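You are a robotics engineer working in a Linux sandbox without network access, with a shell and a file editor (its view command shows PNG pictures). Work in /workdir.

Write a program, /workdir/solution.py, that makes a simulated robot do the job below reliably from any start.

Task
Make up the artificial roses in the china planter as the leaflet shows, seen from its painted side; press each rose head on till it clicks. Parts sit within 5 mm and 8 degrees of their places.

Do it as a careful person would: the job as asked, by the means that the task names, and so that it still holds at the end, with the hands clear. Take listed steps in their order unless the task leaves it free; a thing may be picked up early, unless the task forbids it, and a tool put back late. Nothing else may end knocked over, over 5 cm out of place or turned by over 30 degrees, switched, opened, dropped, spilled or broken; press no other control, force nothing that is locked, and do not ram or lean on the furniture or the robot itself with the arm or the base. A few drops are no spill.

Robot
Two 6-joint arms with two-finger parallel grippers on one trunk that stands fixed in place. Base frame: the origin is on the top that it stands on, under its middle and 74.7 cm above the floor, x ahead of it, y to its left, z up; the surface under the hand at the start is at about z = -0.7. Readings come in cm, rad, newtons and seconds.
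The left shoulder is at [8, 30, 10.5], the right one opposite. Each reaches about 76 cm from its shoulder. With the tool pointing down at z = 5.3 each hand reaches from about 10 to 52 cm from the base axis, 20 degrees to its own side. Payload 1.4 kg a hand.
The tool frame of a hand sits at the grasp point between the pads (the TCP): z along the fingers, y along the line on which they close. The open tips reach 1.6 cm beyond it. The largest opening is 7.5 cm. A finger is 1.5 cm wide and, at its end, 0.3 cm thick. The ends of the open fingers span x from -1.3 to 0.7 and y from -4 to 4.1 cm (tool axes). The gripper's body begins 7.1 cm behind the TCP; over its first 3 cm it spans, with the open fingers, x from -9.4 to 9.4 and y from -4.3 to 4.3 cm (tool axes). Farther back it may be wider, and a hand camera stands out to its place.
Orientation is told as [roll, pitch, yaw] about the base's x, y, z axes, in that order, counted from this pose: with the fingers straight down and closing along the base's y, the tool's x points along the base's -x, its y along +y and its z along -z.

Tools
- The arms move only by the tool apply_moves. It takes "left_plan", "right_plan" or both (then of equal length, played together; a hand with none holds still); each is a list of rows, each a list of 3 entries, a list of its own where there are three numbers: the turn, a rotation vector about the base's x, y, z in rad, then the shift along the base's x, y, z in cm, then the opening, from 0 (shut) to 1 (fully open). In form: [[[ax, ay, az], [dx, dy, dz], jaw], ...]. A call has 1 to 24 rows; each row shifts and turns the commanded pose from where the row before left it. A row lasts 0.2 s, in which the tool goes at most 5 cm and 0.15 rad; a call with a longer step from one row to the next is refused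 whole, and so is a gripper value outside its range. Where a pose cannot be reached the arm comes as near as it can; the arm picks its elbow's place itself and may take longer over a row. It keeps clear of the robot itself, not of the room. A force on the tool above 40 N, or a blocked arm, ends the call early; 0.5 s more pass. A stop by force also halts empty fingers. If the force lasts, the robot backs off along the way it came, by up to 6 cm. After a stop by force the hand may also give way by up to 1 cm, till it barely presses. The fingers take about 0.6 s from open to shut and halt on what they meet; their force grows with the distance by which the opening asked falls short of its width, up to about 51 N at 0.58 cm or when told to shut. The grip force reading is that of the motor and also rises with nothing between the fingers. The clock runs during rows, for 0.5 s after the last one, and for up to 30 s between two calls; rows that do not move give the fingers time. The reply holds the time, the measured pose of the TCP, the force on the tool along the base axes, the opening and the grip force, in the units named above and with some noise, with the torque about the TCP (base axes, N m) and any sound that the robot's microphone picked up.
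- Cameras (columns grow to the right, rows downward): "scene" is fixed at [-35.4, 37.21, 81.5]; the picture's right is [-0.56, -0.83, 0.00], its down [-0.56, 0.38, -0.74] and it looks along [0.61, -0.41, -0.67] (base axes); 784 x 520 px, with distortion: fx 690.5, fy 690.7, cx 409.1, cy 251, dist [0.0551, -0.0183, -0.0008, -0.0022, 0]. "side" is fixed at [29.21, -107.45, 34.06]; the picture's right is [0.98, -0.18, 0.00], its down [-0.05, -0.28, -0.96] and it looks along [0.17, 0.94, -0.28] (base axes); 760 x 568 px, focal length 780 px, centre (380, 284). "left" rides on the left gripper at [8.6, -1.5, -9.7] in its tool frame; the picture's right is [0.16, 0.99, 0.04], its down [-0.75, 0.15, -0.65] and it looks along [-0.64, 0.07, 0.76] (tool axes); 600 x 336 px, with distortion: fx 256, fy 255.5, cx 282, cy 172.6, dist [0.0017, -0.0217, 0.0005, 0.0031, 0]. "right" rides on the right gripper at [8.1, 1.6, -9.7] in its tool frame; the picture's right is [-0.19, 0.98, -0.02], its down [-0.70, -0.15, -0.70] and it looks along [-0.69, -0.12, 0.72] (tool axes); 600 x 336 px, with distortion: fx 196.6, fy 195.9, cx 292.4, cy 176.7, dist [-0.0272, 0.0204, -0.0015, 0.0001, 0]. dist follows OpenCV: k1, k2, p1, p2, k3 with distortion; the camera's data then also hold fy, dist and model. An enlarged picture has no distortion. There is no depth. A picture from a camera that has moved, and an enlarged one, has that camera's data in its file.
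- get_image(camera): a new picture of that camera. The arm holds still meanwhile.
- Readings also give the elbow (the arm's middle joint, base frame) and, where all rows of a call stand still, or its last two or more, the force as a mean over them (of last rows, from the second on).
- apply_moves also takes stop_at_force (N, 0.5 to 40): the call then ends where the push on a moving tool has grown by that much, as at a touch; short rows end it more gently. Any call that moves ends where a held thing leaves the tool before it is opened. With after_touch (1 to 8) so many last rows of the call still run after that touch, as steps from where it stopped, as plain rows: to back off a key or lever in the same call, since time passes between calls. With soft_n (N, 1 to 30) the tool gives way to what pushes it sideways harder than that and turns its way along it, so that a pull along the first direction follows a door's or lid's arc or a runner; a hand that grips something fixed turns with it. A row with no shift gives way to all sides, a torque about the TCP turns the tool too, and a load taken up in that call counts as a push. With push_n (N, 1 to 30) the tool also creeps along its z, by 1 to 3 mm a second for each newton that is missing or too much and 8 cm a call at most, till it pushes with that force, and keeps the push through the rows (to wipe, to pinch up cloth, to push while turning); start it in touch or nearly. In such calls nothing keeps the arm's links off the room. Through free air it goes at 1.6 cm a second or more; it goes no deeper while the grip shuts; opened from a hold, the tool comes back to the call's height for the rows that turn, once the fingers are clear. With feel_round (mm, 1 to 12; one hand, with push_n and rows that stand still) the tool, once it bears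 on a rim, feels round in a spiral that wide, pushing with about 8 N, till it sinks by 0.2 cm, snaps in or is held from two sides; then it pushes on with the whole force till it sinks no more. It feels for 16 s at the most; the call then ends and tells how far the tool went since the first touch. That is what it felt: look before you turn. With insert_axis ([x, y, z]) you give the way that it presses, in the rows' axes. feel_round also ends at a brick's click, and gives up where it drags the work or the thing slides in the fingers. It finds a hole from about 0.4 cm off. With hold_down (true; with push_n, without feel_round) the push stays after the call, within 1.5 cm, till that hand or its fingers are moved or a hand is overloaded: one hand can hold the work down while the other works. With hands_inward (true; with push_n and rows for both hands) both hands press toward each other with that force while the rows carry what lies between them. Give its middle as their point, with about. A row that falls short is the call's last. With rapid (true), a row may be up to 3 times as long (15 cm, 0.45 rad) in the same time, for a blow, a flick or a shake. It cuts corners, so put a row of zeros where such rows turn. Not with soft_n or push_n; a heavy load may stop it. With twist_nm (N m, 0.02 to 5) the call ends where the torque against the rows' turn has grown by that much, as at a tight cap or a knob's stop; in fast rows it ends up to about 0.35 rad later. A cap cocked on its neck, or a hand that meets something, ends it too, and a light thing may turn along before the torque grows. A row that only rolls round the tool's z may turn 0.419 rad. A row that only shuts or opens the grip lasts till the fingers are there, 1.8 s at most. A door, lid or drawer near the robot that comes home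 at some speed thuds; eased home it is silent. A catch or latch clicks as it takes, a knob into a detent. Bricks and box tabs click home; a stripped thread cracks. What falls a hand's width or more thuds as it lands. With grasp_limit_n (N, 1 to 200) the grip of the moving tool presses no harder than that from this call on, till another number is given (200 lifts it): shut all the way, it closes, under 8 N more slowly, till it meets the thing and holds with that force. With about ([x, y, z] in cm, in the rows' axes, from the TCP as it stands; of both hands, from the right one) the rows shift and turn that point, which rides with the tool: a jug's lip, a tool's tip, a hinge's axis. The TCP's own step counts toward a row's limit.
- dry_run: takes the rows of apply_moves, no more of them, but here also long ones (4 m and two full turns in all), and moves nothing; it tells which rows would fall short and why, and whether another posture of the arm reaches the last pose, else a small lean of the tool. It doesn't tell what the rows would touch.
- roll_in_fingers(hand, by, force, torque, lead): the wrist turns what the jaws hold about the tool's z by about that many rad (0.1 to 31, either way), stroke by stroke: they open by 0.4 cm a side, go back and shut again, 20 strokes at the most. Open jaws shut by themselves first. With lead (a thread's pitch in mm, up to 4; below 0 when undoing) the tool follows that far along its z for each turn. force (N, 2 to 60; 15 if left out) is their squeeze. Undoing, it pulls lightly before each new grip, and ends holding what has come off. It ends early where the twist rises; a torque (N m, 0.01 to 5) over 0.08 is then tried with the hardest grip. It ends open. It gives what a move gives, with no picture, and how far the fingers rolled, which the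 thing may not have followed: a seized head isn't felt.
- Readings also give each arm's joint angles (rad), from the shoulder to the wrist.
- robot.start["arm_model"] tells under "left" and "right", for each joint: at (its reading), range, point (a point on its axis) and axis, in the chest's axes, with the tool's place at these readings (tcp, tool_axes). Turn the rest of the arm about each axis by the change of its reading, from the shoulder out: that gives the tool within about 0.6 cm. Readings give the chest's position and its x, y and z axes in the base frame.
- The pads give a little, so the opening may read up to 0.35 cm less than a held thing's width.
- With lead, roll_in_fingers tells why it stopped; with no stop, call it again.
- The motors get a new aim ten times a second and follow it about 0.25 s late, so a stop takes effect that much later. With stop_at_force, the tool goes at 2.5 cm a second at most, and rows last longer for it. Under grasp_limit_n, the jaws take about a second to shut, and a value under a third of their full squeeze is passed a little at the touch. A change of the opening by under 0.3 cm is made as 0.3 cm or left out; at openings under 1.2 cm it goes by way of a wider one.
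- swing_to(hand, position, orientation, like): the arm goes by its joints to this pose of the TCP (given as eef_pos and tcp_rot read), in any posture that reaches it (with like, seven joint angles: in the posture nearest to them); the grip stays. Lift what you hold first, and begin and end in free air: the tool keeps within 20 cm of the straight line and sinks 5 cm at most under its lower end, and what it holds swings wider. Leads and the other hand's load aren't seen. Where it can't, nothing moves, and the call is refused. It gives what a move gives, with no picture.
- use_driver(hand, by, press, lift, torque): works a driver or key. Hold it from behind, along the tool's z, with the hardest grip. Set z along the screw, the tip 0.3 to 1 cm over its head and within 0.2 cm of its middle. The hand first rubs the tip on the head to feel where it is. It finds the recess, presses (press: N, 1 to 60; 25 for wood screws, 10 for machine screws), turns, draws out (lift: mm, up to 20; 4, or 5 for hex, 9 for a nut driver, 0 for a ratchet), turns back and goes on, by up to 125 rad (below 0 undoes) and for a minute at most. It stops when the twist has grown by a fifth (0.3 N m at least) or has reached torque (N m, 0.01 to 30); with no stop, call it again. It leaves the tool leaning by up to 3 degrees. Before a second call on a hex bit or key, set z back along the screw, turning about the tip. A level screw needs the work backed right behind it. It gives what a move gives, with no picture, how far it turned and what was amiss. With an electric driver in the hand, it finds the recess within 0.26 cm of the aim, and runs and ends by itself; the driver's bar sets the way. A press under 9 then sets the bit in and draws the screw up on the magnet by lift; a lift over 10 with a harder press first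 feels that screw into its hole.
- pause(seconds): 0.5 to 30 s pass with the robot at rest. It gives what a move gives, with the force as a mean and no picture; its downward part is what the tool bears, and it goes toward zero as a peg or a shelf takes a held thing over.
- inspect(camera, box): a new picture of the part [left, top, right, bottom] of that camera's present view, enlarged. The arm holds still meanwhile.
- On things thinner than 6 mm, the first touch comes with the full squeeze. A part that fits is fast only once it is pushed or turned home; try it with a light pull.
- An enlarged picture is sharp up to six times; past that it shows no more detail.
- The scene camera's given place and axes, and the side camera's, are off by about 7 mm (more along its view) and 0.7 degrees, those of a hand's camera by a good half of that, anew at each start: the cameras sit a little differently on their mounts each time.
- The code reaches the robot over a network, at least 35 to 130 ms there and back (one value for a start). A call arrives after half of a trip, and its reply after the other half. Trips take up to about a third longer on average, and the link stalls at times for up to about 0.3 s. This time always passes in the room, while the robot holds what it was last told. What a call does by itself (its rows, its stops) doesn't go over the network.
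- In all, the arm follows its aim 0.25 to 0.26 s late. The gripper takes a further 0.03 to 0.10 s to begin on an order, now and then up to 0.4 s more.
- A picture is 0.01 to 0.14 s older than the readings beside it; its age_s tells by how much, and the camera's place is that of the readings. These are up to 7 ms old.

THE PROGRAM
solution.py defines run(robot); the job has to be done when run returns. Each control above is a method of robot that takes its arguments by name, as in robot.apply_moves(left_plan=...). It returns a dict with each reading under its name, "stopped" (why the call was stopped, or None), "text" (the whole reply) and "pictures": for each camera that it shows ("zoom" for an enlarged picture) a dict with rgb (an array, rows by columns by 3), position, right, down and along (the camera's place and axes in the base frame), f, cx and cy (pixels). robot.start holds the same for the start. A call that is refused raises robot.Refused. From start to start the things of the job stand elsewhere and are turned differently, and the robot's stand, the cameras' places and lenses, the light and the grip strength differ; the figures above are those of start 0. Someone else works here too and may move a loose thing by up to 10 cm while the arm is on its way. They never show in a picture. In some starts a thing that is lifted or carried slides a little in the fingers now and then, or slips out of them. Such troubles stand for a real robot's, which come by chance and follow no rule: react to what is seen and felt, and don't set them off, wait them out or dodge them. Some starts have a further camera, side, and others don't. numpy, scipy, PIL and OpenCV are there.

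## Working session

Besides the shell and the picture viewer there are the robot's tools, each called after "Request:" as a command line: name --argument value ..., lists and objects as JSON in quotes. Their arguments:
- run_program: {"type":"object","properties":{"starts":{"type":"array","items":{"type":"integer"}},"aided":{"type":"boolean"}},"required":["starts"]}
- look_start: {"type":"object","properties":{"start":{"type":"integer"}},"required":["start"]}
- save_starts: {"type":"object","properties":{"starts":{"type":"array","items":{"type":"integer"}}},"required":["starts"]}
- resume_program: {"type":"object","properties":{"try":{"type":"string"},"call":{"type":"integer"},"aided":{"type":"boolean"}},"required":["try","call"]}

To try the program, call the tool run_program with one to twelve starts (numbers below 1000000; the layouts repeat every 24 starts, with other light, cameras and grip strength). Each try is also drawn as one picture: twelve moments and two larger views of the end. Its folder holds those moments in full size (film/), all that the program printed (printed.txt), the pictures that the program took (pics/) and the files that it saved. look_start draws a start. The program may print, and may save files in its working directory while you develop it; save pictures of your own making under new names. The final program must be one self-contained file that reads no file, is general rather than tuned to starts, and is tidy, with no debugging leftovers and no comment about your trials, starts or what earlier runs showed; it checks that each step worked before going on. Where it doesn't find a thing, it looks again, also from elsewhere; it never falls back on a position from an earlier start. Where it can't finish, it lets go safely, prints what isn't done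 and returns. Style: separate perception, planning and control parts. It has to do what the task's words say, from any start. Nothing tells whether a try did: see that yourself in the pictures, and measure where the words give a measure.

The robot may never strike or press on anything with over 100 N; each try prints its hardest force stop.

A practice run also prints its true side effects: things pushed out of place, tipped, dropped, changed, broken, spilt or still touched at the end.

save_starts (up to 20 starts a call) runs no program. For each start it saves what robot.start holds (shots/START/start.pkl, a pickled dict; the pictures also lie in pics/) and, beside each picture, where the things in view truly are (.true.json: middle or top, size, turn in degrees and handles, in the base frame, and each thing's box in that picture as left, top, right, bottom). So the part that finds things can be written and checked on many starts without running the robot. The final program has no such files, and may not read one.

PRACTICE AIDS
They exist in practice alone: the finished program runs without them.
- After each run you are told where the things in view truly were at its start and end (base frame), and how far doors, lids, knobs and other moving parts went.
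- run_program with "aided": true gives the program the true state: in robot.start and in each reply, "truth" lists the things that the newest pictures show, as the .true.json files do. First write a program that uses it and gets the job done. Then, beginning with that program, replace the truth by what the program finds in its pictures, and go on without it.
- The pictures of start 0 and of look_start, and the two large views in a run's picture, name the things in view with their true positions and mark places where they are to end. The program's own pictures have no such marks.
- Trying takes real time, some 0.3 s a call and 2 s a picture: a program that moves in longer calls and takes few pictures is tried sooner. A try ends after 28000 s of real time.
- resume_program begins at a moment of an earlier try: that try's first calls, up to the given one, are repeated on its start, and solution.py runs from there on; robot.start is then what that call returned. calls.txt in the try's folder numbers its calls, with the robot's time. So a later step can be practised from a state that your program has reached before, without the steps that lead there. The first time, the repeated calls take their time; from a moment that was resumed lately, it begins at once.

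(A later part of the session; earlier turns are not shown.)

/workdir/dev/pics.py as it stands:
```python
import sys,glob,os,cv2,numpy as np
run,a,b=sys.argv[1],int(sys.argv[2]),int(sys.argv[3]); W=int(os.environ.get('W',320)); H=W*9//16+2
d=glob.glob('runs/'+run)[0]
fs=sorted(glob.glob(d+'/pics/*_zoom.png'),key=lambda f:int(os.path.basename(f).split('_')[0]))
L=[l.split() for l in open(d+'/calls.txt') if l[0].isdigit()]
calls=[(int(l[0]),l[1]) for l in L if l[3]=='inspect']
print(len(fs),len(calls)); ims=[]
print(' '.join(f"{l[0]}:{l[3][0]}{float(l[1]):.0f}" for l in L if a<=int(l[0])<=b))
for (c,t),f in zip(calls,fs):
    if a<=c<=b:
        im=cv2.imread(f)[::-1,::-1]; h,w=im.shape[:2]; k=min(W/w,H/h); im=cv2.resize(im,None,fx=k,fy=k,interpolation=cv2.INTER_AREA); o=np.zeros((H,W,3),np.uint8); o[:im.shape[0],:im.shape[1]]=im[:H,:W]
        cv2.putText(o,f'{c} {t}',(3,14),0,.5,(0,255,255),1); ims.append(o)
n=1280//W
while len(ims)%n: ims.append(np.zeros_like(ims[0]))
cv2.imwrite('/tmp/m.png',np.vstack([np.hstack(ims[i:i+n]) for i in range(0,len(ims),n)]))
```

Request:
run_program --starts '[293,294,295,296,297,298,299,300,301,302,303,304]'

```text
start 293: the program ran to its end; ended at 1685 s after 1117 calls; force stops 0; side effects: none; picture: runs/074_start293/film.png
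truly, at the start (base frame, cm): china planter middle [37.8, -24.8, 2.0], turned -93.0 degrees; stem block middle [17.5, -21.3, 2.2], turned -86.0 degrees; short flower stem middle [41.7, 12.5, 5.5], turned -90.0 degrees; medium flower stem middle [41.8, 0.4, 7.1], turned -90.0 degrees; leaf pair middle [35.0, 7.4, 0.1], turned 166.0 degrees; long flower stem middle [41.4, 16.6, 8.8], turned -90.0 degrees; leaf pair middle [25.3, -6.2, 0.1], turned -101.0 degrees; medium flower stem middle [41.7, 8.3, 7.1], turned -90.0 degrees; leaf pair middle [18.5, 3.2, 0.1], turned 104.0 degrees; short flower stem middle [41.8, 4.4, 5.5], turned -90.0 degrees; yellow rose head middle [9.7, -52.1, 0.9], turned -131.0 degrees; white rose head middle [55.7, -62.5, 0.9], turned 150.0 degrees; blue rose head middle [51.6, -52.2, 0.9], turned 117.0 degrees; red rose head middle [29.5, -67.0, 0.9], turned -169.0 degrees; pink rose head middle [47.0, -30.3, 0.9], turned 33.0 degrees; rose planter leaflet middle [63.3, -20.7, 13.5], turned -92.0 degrees
truly, at the end (base frame, cm): china planter middle [37.8, -24.8, 2.0], turned -93.0 degrees; stem block middle [37.9, -24.7, 3.2], turned -93.0 degrees; short flower stem middle [38.5, -15.1, 5.9], turned -124.0 degrees; medium flower stem middle [38.2, -19.9, 7.5], turned -138.0 degrees; leaf pair middle [38.2, -19.9, 10.3], turned 89.0 degrees; long flower stem middle [37.9, -24.7, 9.1], turned -139.0 degrees; leaf pair middle [37.5, -29.5, 10.3], turned -96.0 degrees; medium flower stem middle [37.5, -29.5, 7.5], turned -138.0 degrees; leaf pair middle [37.9, -24.7, 13.6], turned 86.0 degrees; short flower stem middle [37.3, -34.4, 5.9], turned -139.0 degrees; yellow rose head middle [38.5, -15.1, 12.3], turned 30.0 degrees; white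 rose head middle [38.2, -19.9, 15.6], turned -119.0 degrees; blue rose head middle [37.9, -24.7, 18.8], turned 146.0 degrees; red rose head middle [37.5, -29.5, 15.6], turned -100.0 degrees; pink rose head middle [37.3, -34.4, 12.3], turned -14.0 degrees

start 294: the program ran to its end; ended at 1374 s after 929 calls; force stops 0; side effects: none; picture: runs/074_start294/film.png
truly, at the start (base frame, cm): china planter middle [39.4, 4.2, 2.1], turned -109.0 degrees; stem block middle [23.0, 4.7, 2.3], turned -130.0 degrees; short flower stem middle [47.2, 38.2, 5.9], turned -94.0 degrees; medium flower stem middle [46.2, 25.0, 7.7], turned -94.0 degrees; leaf pair middle [20.6, 29.6, 0.0], turned 81.0 degrees; long flower stem middle [47.2, 42.7, 9.4], turned -94.0 degrees; leaf pair middle [17.4, 39.9, 0.0], turned -99.0 degrees; medium flower stem middle [46.8, 33.8, 7.7], turned -94.0 degrees; leaf pair middle [32.9, 55.1, 0.0], turned 65.0 degrees; short flower stem middle [46.5, 29.4, 5.9], turned -94.0 degrees; blue rose head middle [48.0, -14.7, 0.9], turned 160.0 degrees; yellow rose head middle [47.8, -5.3, 0.9], turned -48.0 degrees; white rose head middle [21.9, -16.2, 0.9], turned -134.0 degrees; red rose head middle [30.7, -30.2, 1.9], turned 96.0 degrees; pink rose head middle [30.7, -36.9, 1.9], turned 130.0 degrees; rose planter leaflet middle [66.8, 3.3, 11.8], turned -89.0 degrees
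truly, at the end (base frame, cm): china planter middle [39.4, 4.2, 2.1], turned -109.0 degrees; stem block middle [39.4, 4.2, 3.3], turned -109.0 degrees; short flower stem middle [36.0, -5.8, 6.3], turned -123.0 degrees; medium flower stem middle [41.1, 9.2, 8.1], turned -109.0 degrees; leaf pair middle [37.6, -0.9, 11.2], turned -108.0 degrees; long flower stem middle [39.5, 4.2, 9.9], turned -153.0 degrees; leaf pair middle [39.4, 4.2, 14.7], turned -109.0 degrees; medium flower stem middle [37.7, -0.8, 8.1], turned -123.0 degrees; leaf pair middle [41.0, 9.2, 11.2], turned 71.0 degrees; short flower stem middle [42.8, 14.1, 6.3], turned -100.0 degrees; blue rose head middle [42.8, 14.1, 13.3], turned -118.0 degrees; yellow rose head middle [41.1, 9.2, 16.9], turned 172.0 degrees; white rose head middle [39.5, 4.2, 20.5], turned -102.0 degrees; red rose head middle [37.7, -0.8, 16.9], turned 121.0 degrees; pink rose head middle [36.0, -5.8, 13.3], turned -110.0 degrees

start 295: the simulator could not run this start; take another

start 296: the program ran to its end; ended at 1030 s after 660 calls; force stops 0; side effects: none; picture: runs/074_start296/film.png
truly, at the start (base frame, cm): china planter middle [29.3, 5.0, 1.8], turned -118.0 degrees; stem block middle [23.8, 22.6, 2.0], turned 59.0 degrees; short flower stem middle [53.3, 29.7, 5.1], turned -121.0 degrees; medium flower stem middle [49.3, 23.1, 6.7], turned -121.0 degrees; leaf pair middle [36.6, 25.2, 0.0], turned 177.0 degrees; long flower stem middle [57.1, 36.5, 8.3], turned -121.0 degrees; leaf pair middle [69.6, 32.9, 0.0], turned 169.0 degrees; medium flower stem middle [55.4, 33.0, 6.7], turned -121.0 degrees; leaf pair middle [27.1, 48.2, 0.0], turned 177.0 degrees; short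 flower stem middle [51.3, 26.4, 5.1], turned -121.0 degrees; yellow rose head middle [18.7, -21.2, 1.7], turned 91.0 degrees; red rose head middle [44.6, 5.9, 0.7], turned -32.0 degrees; white rose head middle [35.2, -7.5, 0.7], turned 11.0 degrees; pink rose head middle [41.9, -24.5, 0.7], turned 113.0 degrees; blue rose head middle [-0.5, -10.9, 0.7], turned 116.0 degrees; rose planter leaflet middle [59.8, -2.0, 13.1], turned -123.0 degrees
truly, at the end (base frame, cm): china planter middle [29.3, 5.0, 1.8], turned -118.0 degrees; stem block middle [29.4, 5.0, 2.9], turned 62.0 degrees; short flower stem middle [25.0, -3.1, 5.5], turned -149.0 degrees; medium flower stem middle [31.6, 9.1, 7.1], turned -149.0 degrees; leaf pair middle [27.3, 1.0, 9.8], turned -120.0 degrees; long flower stem middle [29.4, 5.0, 8.6], turned -149.0 degrees; leaf pair middle [72.4, 31.9, 0.1], turned -180.0 degrees; medium flower stem middle [27.2, 1.0, 7.1], turned -147.0 degrees; leaf pair middle [31.6, 9.1, 9.8], turned 62.0 degrees; short flower stem middle [33.8, 13.2, 5.5], turned -148.0 degrees; yellow rose head middle [18.7, -21.2, 1.7], turned 91.0 degrees; red rose head middle [44.6, 5.9, 0.7], turned -32.0 degrees; white rose head middle [35.2, -7.5, 0.7], turned 11.0 degrees; pink rose head middle [41.9, -24.5, 0.7], turned 113.0 degrees; blue rose head middle [-0.5, -10.9, 0.7], turned 116.0 degrees
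The roses are not made up: no hand can get at the leaf
Not done: the leaf is not in its place
Not done: the yellow rose is not in its place
Not done: the blue rose is not in its place
Not done: the red rose is not in its place
Not done: the pink rose is not in its place
Not done: the white rose is not in its place

start 297: the program ran to its end; ended at 1381 s after 892 calls; force stops 0; side effects: none; picture: runs/074_start297/film.png
truly, at the start (base frame, cm): china planter middle [48.2, 18.9, 2.3], turned -89.0 degrees; stem block middle [31.2, 24.0, 2.5], turned 79.0 degrees; short flower stem middle [50.7, 55.2, 6.0], turned -96.0 degrees; medium flower stem middle [49.7, 46.7, 7.7], turned -96.0 degrees; leaf pair middle [41.6, 64.2, 0.3], turned -73.0 degrees; long flower stem middle [50.8, 59.4, 9.4], turned -96.0 degrees; leaf pair middle [14.4, 41.2, 0.3], turned -133.0 degrees; medium flower stem middle [50.2, 50.9, 7.7], turned -96.0 degrees; leaf pair middle [35.3, 46.4, 1.3], turned -92.0 degrees; short flower stem middle [49.2, 42.5, 6.0], turned -96.0 degrees; blue rose head middle [49.6, -8.0, 1.2], turned 128.0 degrees; pink rose head middle [39.5, -3.3, 2.2], turned -100.0 degrees; red rose head middle [35.7, -29.4, 1.2], turned -8.0 degrees; yellow rose head middle [41.1, -16.3, 2.2], turned 134.0 degrees; white rose head middle [25.2, -3.0, 1.2], turned -59.0 degrees
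truly, at the end (base frame, cm): china planter middle [48.2, 18.9, 2.3], turned -89.0 degrees; stem block middle [48.3, 18.8, 3.5], turned -89.0 degrees; short flower stem middle [48.6, 8.7, 6.4], turned -119.0 degrees; medium flower stem middle [48.1, 23.7, 8.1], turned -163.0 degrees; leaf pair middle [48.3, 13.8, 11.0], turned -89.0 degrees; long flower stem middle [48.2, 18.8, 9.8], turned -150.0 degrees; leaf pair middle [48.2, 18.8, 14.5], turned 88.0 degrees; medium flower stem middle [48.4, 13.7, 8.1], turned -119.0 degrees; leaf pair middle [48.1, 23.7, 11.0], turned -88.0 degrees; short flower stem middle [48.1, 28.8, 6.4], turned -119.0 degrees; blue rose head middle [48.1, 28.8, 13.1], turned 145.0 degrees; pink rose head middle [48.1, 23.7, 16.5], turned -85.0 degrees; red rose head middle [48.2, 18.9, 20.0], turned 67.0 degrees; yellow rose head middle [48.4, 13.7, 16.5], turned 123.0 degrees; white rose head middle [48.6, 8.7, 13.1], turned -45.0 degrees

start 298: the program ran to its end; ended at 1358 s after 877 calls; force stops 0; side effects: none; picture: runs/074_start298/film.png
truly, at the start (base frame, cm): china planter middle [43.8, -1.7, 2.9], turned 84.0 degrees; stem block middle [16.8, -11.4, 3.1], turned 90.0 degrees; short flower stem middle [43.2, 30.4, 6.7], turned -95.0 degrees; medium flower stem middle [42.5, 21.7, 8.4], turned -95.0 degrees; leaf pair middle [49.2, 20.4, 0.9], turned -27.0 degrees; long flower stem middle [43.3, 34.8, 10.2], turned -95.0 degrees; leaf pair middle [31.3, 35.2, 1.9], turned 78.0 degrees; medium flower stem middle [42.9, 26.0, 8.4], turned -95.0 degrees; leaf pair middle [30.3, 3.8, 0.9], turned -90.0 degrees; short flower stem middle [42.2, 17.3, 6.7], turned -95.0 degrees; blue rose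 head middle [39.5, -47.6, 1.7], turned -32.0 degrees; pink rose head middle [31.9, -33.1, 2.8], turned -162.0 degrees; red rose head middle [27.5, -39.5, 2.8], turned 31.0 degrees; yellow rose head middle [29.9, -3.7, 1.7], turned -20.0 degrees; white rose head middle [46.0, -35.1, 1.7], turned -61.0 degrees; rose planter leaflet middle [62.9, -4.6, 12.9], turned -92.0 degrees
truly, at the end (base frame, cm): china planter middle [43.8, -1.7, 2.9], turned 84.0 degrees; stem block middle [43.8, -1.8, 4.2], turned 85.0 degrees; short flower stem middle [44.7, 8.6, 7.1], turned -125.0 degrees; medium flower stem middle [43.3, -7.0, 8.9], turned -139.0 degrees; leaf pair middle [43.7, -1.9, 15.5], turned -95.0 degrees; long flower stem middle [43.7, -1.8, 10.6], turned -166.0 degrees; leaf pair middle [44.3, 3.4, 11.9], turned 81.0 degrees; medium flower stem middle [44.3, 3.4, 8.9], turned -140.0 degrees; leaf pair middle [43.3, -7.0, 11.9], turned -95.0 degrees; short flower stem middle [42.8, -12.1, 7.1], turned -111.0 degrees; blue rose head middle [42.8, -12.1, 14.0], turned 22.0 degrees; pink rose head middle [43.3, -7.0, 17.6], turned -141.0 degrees; red rose head middle [43.7, -1.8, 21.1], turned 116.0 degrees; yellow rose head middle [44.3, 3.4, 17.6], turned 23.0 degrees; white rose head middle [44.7, 8.6, 14.0], turned 23.0 degrees

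start 299: the program ran to its end; ended at 1545 s after 972 calls; force stops 0; side effects: none; picture: runs/074_start299/film.png
truly, at the start (base frame, cm): china planter middle [34.5, -10.6, 2.4], turned -94.0 degrees; stem block middle [18.5, -9.7, 2.6], turned -87.0 degrees; short flower stem middle [44.3, 25.0, 6.1], turned -96.0 degrees; medium flower stem middle [43.4, 16.3, 7.9], turned -96.0 degrees; leaf pair middle [26.8, 37.9, 0.4], turned 104.0 degrees; long flower stem middle [44.5, 29.3, 9.6], turned -96.0 degrees; leaf pair middle [28.8, 10.9, 0.4], turned 27.0 degrees; medium flower stem middle [42.9, 12.0, 7.9], turned -96.0 degrees; leaf pair middle [46.5, 2.7, 0.4], turned 167.0 degrees; short flower stem middle [43.9, 20.6, 6.1], turned -96.0 degrees; yellow rose head middle [15.9, -35.0, 1.2], turned 125.0 degrees; white rose head middle [45.7, -36.4, 1.2], turned -86.0 degrees; blue rose head middle [32.1, -38.9, 2.2], turned 144.0 degrees; red rose head middle [34.7, -30.3, 2.2], turned 80.0 degrees; pink rose head middle [25.7, -59.9, 1.2], turned 117.0 degrees; rose planter leaflet middle [62.5, -9.9, 12.7], turned -98.0 degrees
truly, at the end (base frame, cm): china planter middle [34.5, -10.5, 2.4], turned -94.0 degrees; stem block middle [34.6, -10.5, 3.6], turned -95.0 degrees; short flower stem middle [35.3, -0.2, 6.5], turned -124.0 degrees; medium flower stem middle [35.0, -5.4, 8.3], turned -140.0 degrees; leaf pair middle [34.6, -10.4, 14.9], turned -96.0 degrees; long flower stem middle [34.6, -10.4, 10.1], turned -140.0 degrees; leaf pair middle [35.0, -5.4, 11.3], turned 87.0 degrees; medium flower stem middle [34.1, -15.7, 8.3], turned -50.0 degrees; leaf pair middle [34.1, -15.8, 11.3], turned 84.0 degrees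; short flower stem middle [33.7, -20.8, 6.5], turned -109.0 degrees; yellow rose head middle [35.3, -0.2, 13.4], turned -20.0 degrees; white rose head middle [35.0, -5.4, 17.0], turned -63.0 degrees; blue rose head middle [34.6, -10.4, 20.5], turned -133.0 degrees; red rose head middle [34.1, -15.7, 17.0], turned 117.0 degrees; pink rose head middle [33.7, -20.8, 13.4], turned -129.0 degrees

start 300: the program ran to its end; ended at 1572 s after 1064 calls; force stops 0; side effects: none; picture: runs/074_start300/film.png
truly, at the start (base frame, cm): china planter middle [49.4, 2.5, 2.4], turned 113.0 degrees; stem block middle [27.9, 0.6, 2.6], turned -77.0 degrees; short flower stem middle [38.3, 34.0, 5.9], turned -81.0 degrees; medium flower stem middle [40.2, 21.6, 7.6], turned -81.0 degrees; leaf pair middle [51.8, 38.1, 0.4], turned 45.0 degrees; long flower stem middle [37.3, 38.0, 9.3], turned -81.0 degrees; leaf pair middle [36.4, 11.9, 0.4], turned -16.0 degrees; medium flower stem middle [38.9, 29.8, 7.6], turned -81.0 degrees; leaf pair middle [18.3, 7.0, 0.4], turned -14.0 degrees; short flower stem middle [39.6, 25.7, 5.9], turned -81.0 degrees; yellow rose head middle [37.9, -21.9, 2.2], turned -40.0 degrees; blue rose head middle [35.4, -52.6, 1.2], turned -35.0 degrees; red rose head middle [14.0, -5.8, 1.2], turned 127.0 degrees; white rose head middle [37.0, -9.9, 1.2], turned -67.0 degrees; pink rose head middle [24.4, -31.3, 1.2], turned -123.0 degrees; rose planter leaflet middle [65.8, 10.9, 12.0], turned -80.0 degrees
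truly, at the end (base frame, cm): china planter middle [49.4, 2.5, 2.4], turned 113.0 degrees; stem block middle [49.5, 2.5, 3.5], turned -67.0 degrees; short flower stem middle [45.6, 11.7, 6.3], turned -142.0 degrees; medium flower stem middle [51.3, -2.0, 8.0], turned -112.0 degrees; leaf pair middle [49.4, 2.4, 14.3], turned -64.0 degrees; long flower stem middle [49.4, 2.5, 9.7], turned -127.0 degrees; leaf pair middle [51.4, -2.0, 10.9], turned -69.0 degrees; medium flower stem middle [47.5, 7.0, 8.0], turned -141.0 degrees; leaf pair middle [47.5, 7.0, 10.9], turned 114.0 degrees; short flower stem middle [53.3, -6.6, 6.3], turned -97.0 degrees; yellow rose head middle [53.3, -6.6, 12.9], turned -5.0 degrees; blue rose head middle [51.3, -2.0, 16.3], turned 49.0 degrees; red rose head middle [49.4, 2.4, 19.7], turned 178.0 degrees; white rose head middle [47.5, 7.0, 16.3], turned -58.0 degrees; pink rose head middle [45.6, 11.7, 12.9], turned -6.0 degrees

start 301: the program ran to its end; ended at 1566 s after 977 calls; force stops 0; side effects: none; picture: runs/074_start301/film.png
truly, at the start (base frame, cm): china planter middle [34.7, 10.6, 2.7], turned -42.0 degrees; stem block middle [12.4, 5.9, 2.9], turned 108.0 degrees; short flower stem middle [34.1, 31.6, 6.6], turned -76.0 degrees; medium flower stem middle [30.9, 44.6, 8.4], turned -76.0 degrees; leaf pair middle [31.7, 57.7, 0.7], turned -18.0 degrees; long flower stem middle [30.5, 48.7, 10.2], turned -60.0 degrees; leaf pair middle [37.6, 35.0, 0.6], turned -168.0 degrees; medium flower stem middle [33.0, 35.9, 8.4], turned -76.0 degrees; leaf pair middle [18.3, 40.7, 1.7], turned 28.0 degrees; short flower stem middle [32.0, 40.3, 6.6], turned -76.0 degrees; blue rose head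 middle [55.5, -8.0, 1.5], turned 158.0 degrees; yellow rose head middle [42.3, -40.0, 1.5], turned 80.0 degrees; white rose head middle [36.3, -14.0, 2.5], turned -89.0 degrees; red rose head middle [23.3, -21.8, 1.5], turned -98.0 degrees; pink rose head middle [52.4, -32.0, 1.5], turned 68.0 degrees
truly, at the end (base frame, cm): china planter middle [34.7, 10.6, 2.7], turned -42.0 degrees; stem block middle [34.7, 10.7, 4.0], turned 138.0 degrees; short flower stem middle [26.7, 17.9, 7.0], turned -132.0 degrees; medium flower stem middle [38.7, 7.0, 8.8], turned -132.0 degrees; leaf pair middle [34.7, 10.6, 15.6], turned 139.0 degrees; long flower stem middle [34.8, 10.6, 10.7], turned -153.0 degrees; leaf pair middle [38.7, 7.0, 12.0], turned -43.0 degrees; medium flower stem middle [30.7, 14.4, 8.8], turned -132.0 degrees; leaf pair middle [30.7, 14.3, 12.0], turned -43.0 degrees; short flower stem middle [42.6, 3.5, 7.0], turned -131.0 degrees; blue rose head middle [26.7, 17.9, 14.2], turned 151.0 degrees; yellow rose head middle [30.7, 14.3, 17.8], turned 142.0 degrees; white rose head middle [34.7, 10.6, 21.5], turned -70.0 degrees; red rose head middle [38.7, 7.0, 17.8], turned -34.0 degrees; pink rose head middle [42.6, 3.5, 14.2], turned 129.0 degrees

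start 302: the program ran to its end; ended at 1508 s after 954 calls; force stops 0; side effects: none; picture: runs/074_start302/film.png
truly, at the start (base frame, cm): china planter middle [28.5, 19.4, 2.1], turned -96.0 degrees; stem block middle [13.4, -12.6, 2.3], turned 109.0 degrees; short flower stem middle [27.8, 50.0, 5.5], turned -81.0 degrees; medium flower stem middle [29.7, 38.4, 7.1], turned -81.0 degrees; leaf pair middle [38.2, 55.0, 0.3], turned -143.0 degrees; long flower stem middle [26.9, 53.8, 8.7], turned -81.0 degrees; leaf pair middle [17.2, 21.5, 0.3], turned -153.0 degrees; medium flower stem middle [28.4, 46.1, 7.1], turned -81.0 degrees; leaf pair middle [20.4, 44.6, 0.3], turned 101.0 degrees; short flower stem middle [29.1, 42.3, 5.5], turned -81.0 degrees; yellow rose head middle [51.8, -4.0, 1.1], turned 75.0 degrees; blue rose head middle [38.2, -2.1, 1.1], turned 34.0 degrees; red rose head middle [43.2, -30.6, 1.1], turned 29.0 degrees; white rose head middle [49.8, -16.3, 1.1], turned 174.0 degrees; pink rose head middle [7.9, 8.8, 1.1], turned 71.0 degrees
truly, at the end (base frame, cm): china planter middle [28.5, 19.4, 2.1], turned -96.0 degrees; stem block middle [28.5, 19.3, 3.3], turned 84.0 degrees; short flower stem middle [29.6, 28.6, 5.9], turned -127.0 degrees; medium flower stem middle [28.0, 14.7, 7.4], turned -96.0 degrees; leaf pair middle [29.1, 24.0, 10.2], turned -96.0 degrees; long flower stem middle [28.5, 19.4, 9.0], turned -171.0 degrees; leaf pair middle [28.0, 14.7, 10.2], turned -96.0 degrees; medium flower stem middle [29.0, 24.0, 7.4], turned -127.0 degrees; leaf pair middle [28.5, 19.4, 13.3], turned 84.0 degrees; short flower stem middle [27.5, 10.1, 5.9], turned -126.0 degrees; yellow rose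 head middle [29.6, 28.6, 12.1], turned 53.0 degrees; blue rose head middle [29.0, 24.0, 15.2], turned -4.0 degrees; red rose head middle [28.5, 19.4, 18.4], turned -139.0 degrees; white rose head middle [28.0, 14.7, 15.2], turned -132.0 degrees; pink rose head middle [27.5, 10.1, 12.1], turned 9.0 degrees

start 303: the program ran to its end; ended at 1613 s after 1058 calls; force stops 0; side effects: none; picture: runs/074_start303/film.png
truly, at the start (base frame, cm): china planter middle [41.0, -4.7, 3.0], turned -94.0 degrees; stem block middle [22.8, -10.6, 3.2], turned -115.0 degrees; short flower stem middle [38.8, 26.3, 6.8], turned -81.0 degrees; medium flower stem middle [41.0, 13.4, 8.6], turned -81.0 degrees; leaf pair middle [32.3, 37.6, 1.0], turned -91.0 degrees; long flower stem middle [37.9, 30.3, 10.4], turned -81.0 degrees; leaf pair middle [49.6, 4.6, 1.0], turned 0.0 degrees; medium flower stem middle [39.7, 22.2, 8.6], turned -81.0 degrees; short flower stem middle [40.2, 17.5, 6.8], turned -81.0 degrees; blue rose head middle [52.5, -14.5, 1.8], turned 69.0 degrees; pink rose head middle [56.3, -37.6, 1.8], turned 166.0 degrees; white rose head middle [26.6, -32.7, 1.8], turned -54.0 degrees; yellow rose head middle [46.7, -38.9, 2.9], turned -93.0 degrees; red rose head middle [39.2, -47.3, 2.9], turned 113.0 degrees; rose planter leaflet middle [66.6, -2.8, 13.8], turned -82.0 degrees
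truly, at the end (base frame, cm): china planter middle [41.0, -4.7, 3.0], turned -94.0 degrees; stem block middle [41.0, -4.7, 4.3], turned -94.0 degrees; short flower stem middle [41.7, 5.9, 7.3], turned -108.0 degrees; medium flower stem middle [41.4, 0.5, 9.1], turned 46.0 degrees; leaf pair middle [41.3, 0.5, 12.2], turned -95.0 degrees; long flower stem middle [41.1, -4.6, 10.9], turned -138.0 degrees; leaf pair middle [41.1, -4.6, 15.8], turned 85.0 degrees; medium flower stem middle [40.6, -10.0, 9.1], turned -109.0 degrees; leaf pair middle [40.6, -9.9, 12.2], turned 86.0 degrees; short flower stem middle [40.3, -15.3, 7.3], turned -79.0 degrees; blue rose head middle [41.7, 5.9, 14.3], turned 64.0 degrees; pink rose head middle [41.4, 0.5, 17.9], turned 22.0 degrees; white rose head middle [41.1, -4.6, 21.5], turned -55.0 degrees; yellow rose head middle [40.6, -10.0, 17.9], turned -12.0 degrees; red rose head middle [40.3, -15.3, 14.3], turned -163.0 degrees

start 304: the program ran to its end; ended at 1430 s after 916 calls; force stops 0; side effects: none; picture: runs/074_start304/film.png
truly, at the start (base frame, cm): china planter middle [35.2, 10.8, 2.2], turned 102.0 degrees; stem block middle [23.6, 6.9, 2.4], turned 90.0 degrees; short flower stem middle [40.3, 45.0, 5.9], turned -86.0 degrees; medium flower stem middle [41.1, 32.3, 7.6], turned -86.0 degrees; leaf pair middle [16.5, 43.5, 0.3], turned -173.0 degrees; long flower stem middle [39.8, 49.2, 9.3], turned -86.0 degrees; leaf pair middle [44.3, 59.8, 0.3], turned -20.0 degrees; medium flower stem middle [40.6, 40.8, 7.6], turned -86.0 degrees; leaf pair middle [18.0, 30.3, 0.3], turned -48.0 degrees; short flower stem middle [40.9, 36.6, 5.9], turned -86.0 degrees; blue rose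 head middle [28.8, -39.5, 1.1], turned -180.0 degrees; pink rose head middle [34.3, -14.3, 2.1], turned 153.0 degrees; white rose head middle [42.2, -15.0, 2.1], turned -90.0 degrees; yellow rose head middle [45.9, -3.6, 1.1], turned -161.0 degrees; red rose head middle [17.9, -12.6, 1.1], turned 76.0 degrees; rose planter leaflet middle [64.2, -1.3, 12.9], turned -82.0 degrees
truly, at the end (base frame, cm): china planter middle [35.2, 10.8, 2.2], turned 102.0 degrees; stem block middle [35.2, 10.9, 3.4], turned 102.0 degrees; short flower stem middle [33.1, 20.6, 6.3], turned -123.0 degrees; medium flower stem middle [36.2, 5.9, 8.0], turned -152.0 degrees; leaf pair middle [34.2, 15.8, 10.9], turned 101.0 degrees; long flower stem middle [35.3, 10.9, 9.7], turned -151.0 degrees; leaf pair middle [36.2, 5.9, 10.9], turned -76.0 degrees; medium flower stem middle [34.2, 15.8, 8.0], turned -146.0 degrees; leaf pair middle [35.3, 10.9, 14.3], turned -78.0 degrees; short flower stem middle [37.3, 1.0, 6.3], turned -167.0 degrees; blue rose head middle [37.3, 1.0, 12.9], turned -111.0 degrees; pink rose head middle [36.2, 5.9, 16.4], turned 98.0 degrees; white rose head middle [35.3, 10.9, 19.8], turned -90.0 degrees; yellow rose head middle [34.2, 15.9, 16.4], turned 150.0 degrees; red rose head middle [33.1, 20.6, 12.9], turned 102.0 degrees
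```

```bash
cd /workdir; grep -c swing_to runs/074*/calls.txt | tr '\n' ' '; grep swing_to runs/074_start296/calls.txt | tr '\n' ';'; W=256 python3 dev/pics.py 074_start296 560 660
```

```text
runs/074_start293/calls.txt:4 runs/074_start294/calls.txt:0 runs/074_start296/calls.txt:24 runs/074_start297/calls.txt:0 runs/074_start298/calls.txt:2 runs/074_start299/calls.txt:4 runs/074_start300/calls.txt:0 runs/074_start301/calls.txt:2 runs/074_start302/calls.txt:0 runs/074_start303/calls.txt:2 runs/074_start304/calls.txt:0 258 421.2 s swing_to;262 426.6 s swing_to;556 824.5 s swing_to;560 830.1 s swing_to;574 850.6 s swing_to;578 856.4 s swing_to;587 877.7 s swing_to;588 878.4 s swing_to;593 886.7 s swing_to;594 887.4 s swing_to;604 910.6 s swing_to;605 911.4 s swing_to;610 920.6 s swing_to;611 921.3 s swing_to;620 944.3 s swing_to;621 945.0 s swing_to;626 954.4 s swing_to;627 955.2 s swing_to;636 976.4 s swing_to;637 977.1 s swing_to;642 987.6 s swing_to;643 988.3 s swing_to;652 1010.9 s swing_to;653 1011.6 s swing_to;214 214
560:s830 561:a832 562:i832 563:a835 564:i835 565:a840 566:a841 567:i841 568:a843 569:a844 570:a845 571:a846 572:a847 573:a850 574:s851 575:a852 576:a854 577:a856 578:s856 579:a860 580:i860 581:a863 582:i863 583:a868 584:i868 585:a872 586:i872 587:s878 588:s878 589:a880 590:i880 591:a884 592:i884 593:s887 594:s887 595:a889 596:i889 597:a892 598:i892 599:a897 600:i897 601:a903 602:a905 603:i905 604:s911 605:s911 606:a914 607:i914 608:a917 609:i918 610:s921 611:s921 612:a926 613:i926 614:a929 615:i929 616:a934 617:i934 618:a938 619:i938 620:s944 621:s945 622:a947 623:i947 624:a951 625:i951 626:s954 627:s955 628:a959 629:i959 630:a963 631:i963 632:a968 633:i968 634:a971 635:i971 636:s976 637:s977 638:a979 639:i979 640:a985 641:i985 642:s988 643:s988 644:a991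 645:i991 646:a995 647:i995 648:a1000 649:i1000 650:a1005 651:i1005 652:s1011 653:s1012 654:a1014 655:i1014 656:a1017 657:i1017 658:a1024 659:a1028 660:a1030
```

View /tmp/m.png

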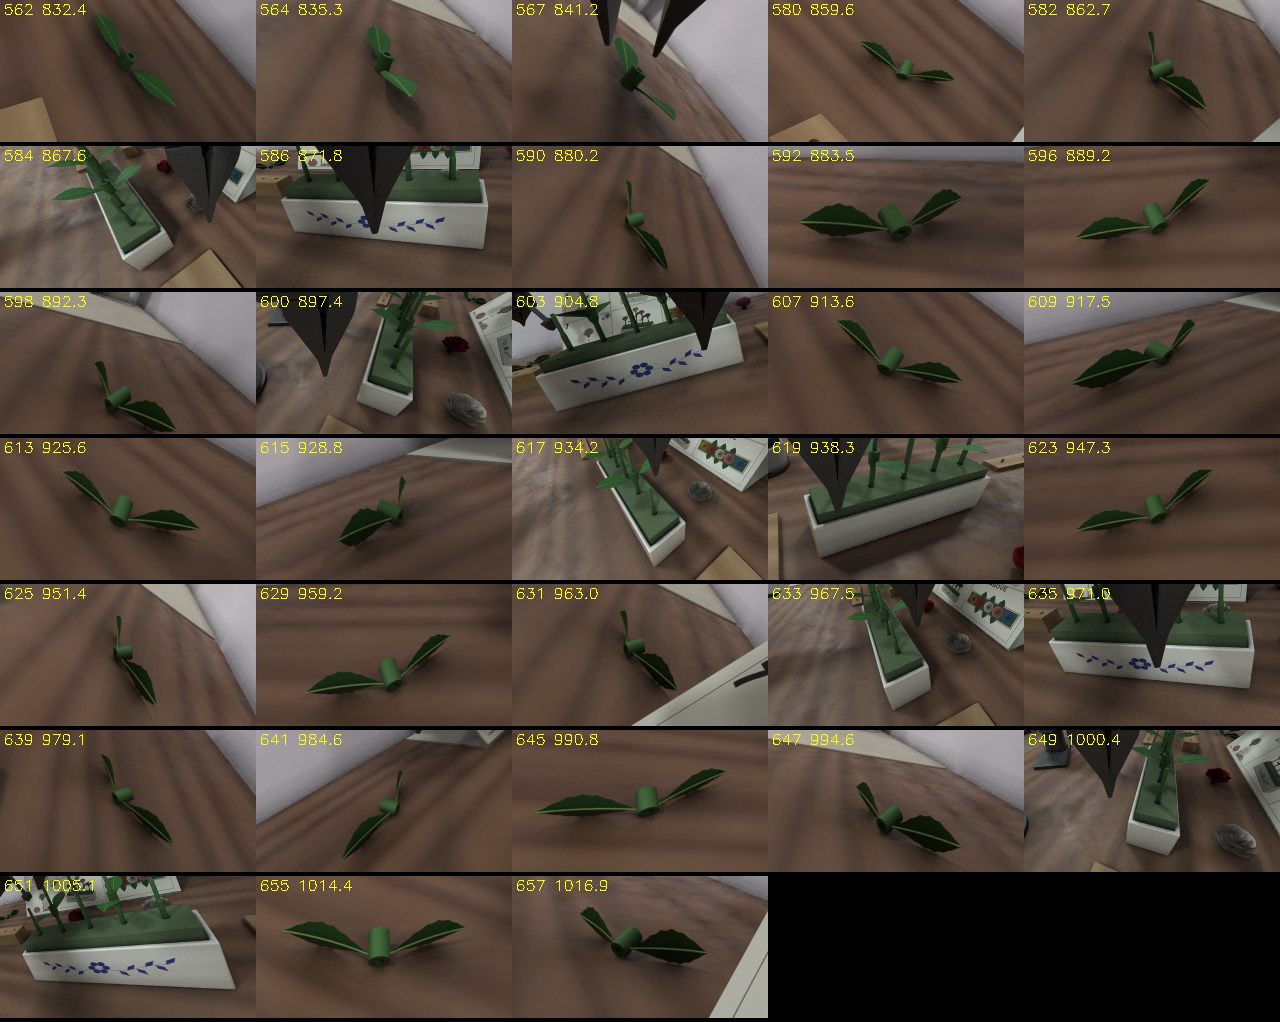

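View /workdir/runs/074_start296/film.png

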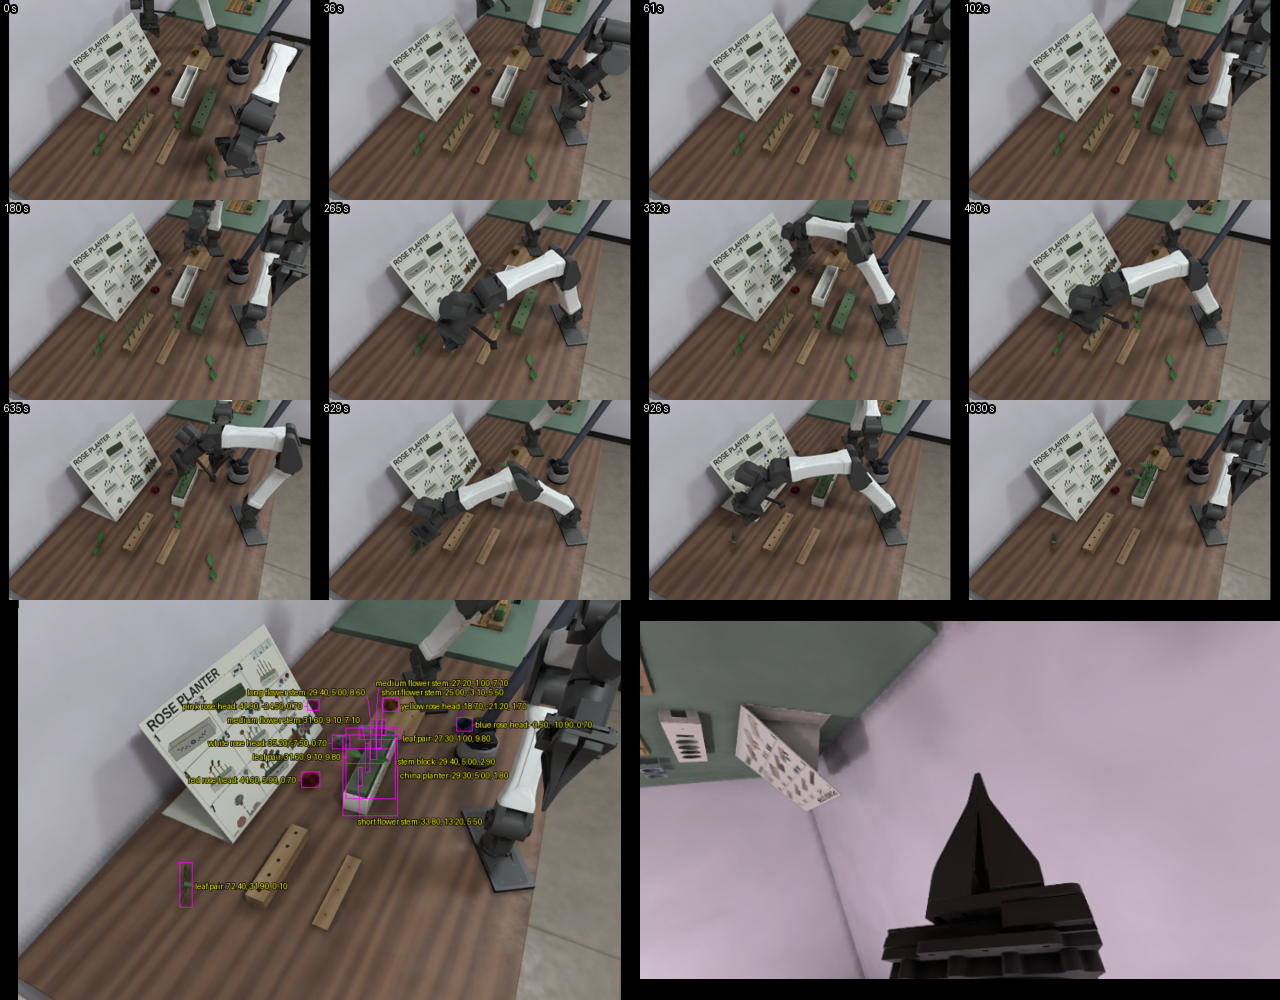

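```bash
cd /workdir; W=420 python3 dev/pics.py 074_start296 543 582; for d in runs/0[3-6]*; do n=${d##*start}; if [ $((n%24)) = 8 ] && [ -f $d/notes.txt ]; then echo $d; grep -A3 "take leaf.*\[ *\(69\|70\|71\|68\)\." $d/notes.txt | cut -c1-190; fi; done
```

```text
214 214
543:i803 544:a809 545:a814 546:a815 547:i815 548:a817 549:a818 550:a820 551:a821 552:a821 553:a822 554:a823 555:a824 556:s824 557:a826 558:a828 559:a829 560:s830 561:a832 562:i832 563:a835 564:i835 565:a840 566:a841 567:i841 568:a843 569:a844 570:a845 571:a846 572:a847 573:a850 574:s851 575:a852 576:a854 577:a856 578:s856 579:a860 580:i860 581:a863 582:i863
runs/030_start8
runs/032_start104
[898|74|584] take leaf -5.44 left tilt 0.56 [-0.09  0.47  1.84] [68.88 33.18 -0.83] [23.62 22.66 -0.98]
[907|74|589]   place leaf [1.8] [0.91] 0.93 [69.14 32.97 -1.22] [0.01 0.01 1.  ]
[907|74|589]   confirm [-0.2   0.04  0.47]
[918|74|601]   grip [0.02 0.04 0.26] 0.78 [-1.2  0.   2.6]
runs/033_start128
[937|99|590] take leaf -3.93 left tilt 0.89 [-0.38  0.59  1.97] [69.39 32.9  -1.37] [25.82 26.87 -0.99]
[947|99|594]   place leaf 1.75 [0.91] 0.93 [69.52 32.83 -1.58] [0.02 0.01 1.  ]
[947|99|594]   confirm [ 0.15 -0.03  0.21]
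[957|99|605]   grip [ 0.05 -0.01  0.07] 0.84 [-0.9 -0.1  0.6]
runs/042_start152
[997|68|587] take leaf -4.46 left tilt 0.74 [-0.23  0.56  2.06] [69.4  32.8  -1.34] [26.02 26.49 -1.03]
[1006|68|591]   place leaf 1.8 [0.92] 0.94 [69.31 32.96 -1.41] [0.01 0.01 1.  ]
[1006|68|591]   confirm [-0.06  0.19  0.02]
[1015|68|600] TROUBLE the hand did not get to the leaf
--
[1030|70|609] take leaf -32.9 left tilt 0.89 [-0.38  0.59  1.96] [70.25 32.78 -1.47] [26.02 26.49 -1.03]
[1034|71|612]   place leaf 1.76 [0.93] 0.92 [70.27 32.71 -1.61] [0.01 0.01 1.  ]
[1034|71|612]   confirm [0.13 0.01 0.09]
[1048|71|622]   grip [0.33 0.08 0.34] 0.96 [-0.7 -0.8 -0.5]
runs/055_start200
[640|76|273] take leaf -5.51 left tilt 0.74 [-0.23  0.56  2.06] [69.7  32.74 -1.51] [26.09 26.64 -0.84]
[648|76|278]   place leaf 1.72 [0.91] 0.93 [69.47 33.04 -1.31] [0.01 0.   1.  ]
[648|76|278]   confirm [-0.23  0.25 -0.25]
[655|76|287] TROUBLE the hand did not get to the leaf
--
[999|99|553] take leaf -17.54 left tilt 0.89 [-0.38  0.59  1.96] [69.59 33.17 -0.79] [21.3  19.01 -0.69]
[1009|100|558]   place leaf 1.62 [0.88] 0.92 [70.09 32.66 -1.4 ] [0.02 0.02 1.  ]
[1009|100|558]   confirm [ 0.53 -0.34  0.69]
[1016|100|564]   grip [ 0.06 -0.    0.06] 0.06 [-2.5  0.1 -0.1] 0.0
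--
[1028|102|573] take leaf -35.16 left tilt 0.89 [-0.38  0.59  1.96] [70.47 32.26 -1.16] [49.02 42.63 -0.84]
[1033|102|576]   place leaf 1.75 [0.89] 0.92 [70.65 32.26 -1.48] [0.01 0.01 1.  ]
[1033|102|576]   confirm [0.13 0.06 0.34]
[1038|102|582]   grip [-0.04  0.03 -0.02] 1.06 [-1.5  0.2 -0.5] 3.7
runs/056_start224
[975|139|561] take leaf -4.31 left tilt 0.89 [-0.38  0.59  1.97] [69.4  33.23 -1.34] [39.81 23.78 -0.91]
[982|139|565]   place leaf 1.68 [0.91] 0.91 [69.67 33.03 -1.57] [0.01 0.01 1.  ]
[982|139|565]   confirm [ 0.21 -0.2   0.29]
[988|139|572]   grip [ 0.18 -0.09  0.11] 0.96 [-1.3 -1.1 -0.2] 4.0
runs/060_start248
[590|89|234] take leaf -7.05 left tilt 0.56 [-0.09  0.47  1.84] [68.96 32.75 -0.74] [21.25 18.65 -0.92]
[598|90|239]   place leaf 1.81 [0.92] 0.95 [69.04 33.   -1.04] [0.01 0.02 1.  ]
[598|90|239]   confirm [ 0.25 -0.13  0.3 ]
[603|90|249]   grip [ 0.32 -0.02  0.52] 2.5 [-4.2  1.8  2.1] 0.0
--
[923|114|563] take leaf -4.36 left tilt 0.89 [-0.38  0.59  1.97] [69.77 32.62 -1.26] [26.07 26.55 -0.92]
[930|114|568]   place leaf 1.73 [0.93] 0.92 [70.   32.57 -1.35] [0.01 0.01 1.  ]
[930|114|568]   confirm [ 0.04 -0.14  0.2 ]
[943|114|580]   grip [ 0.14 -0.13 -0.06] 0.83 [-1.  -1.1  2.5] 8.6
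```

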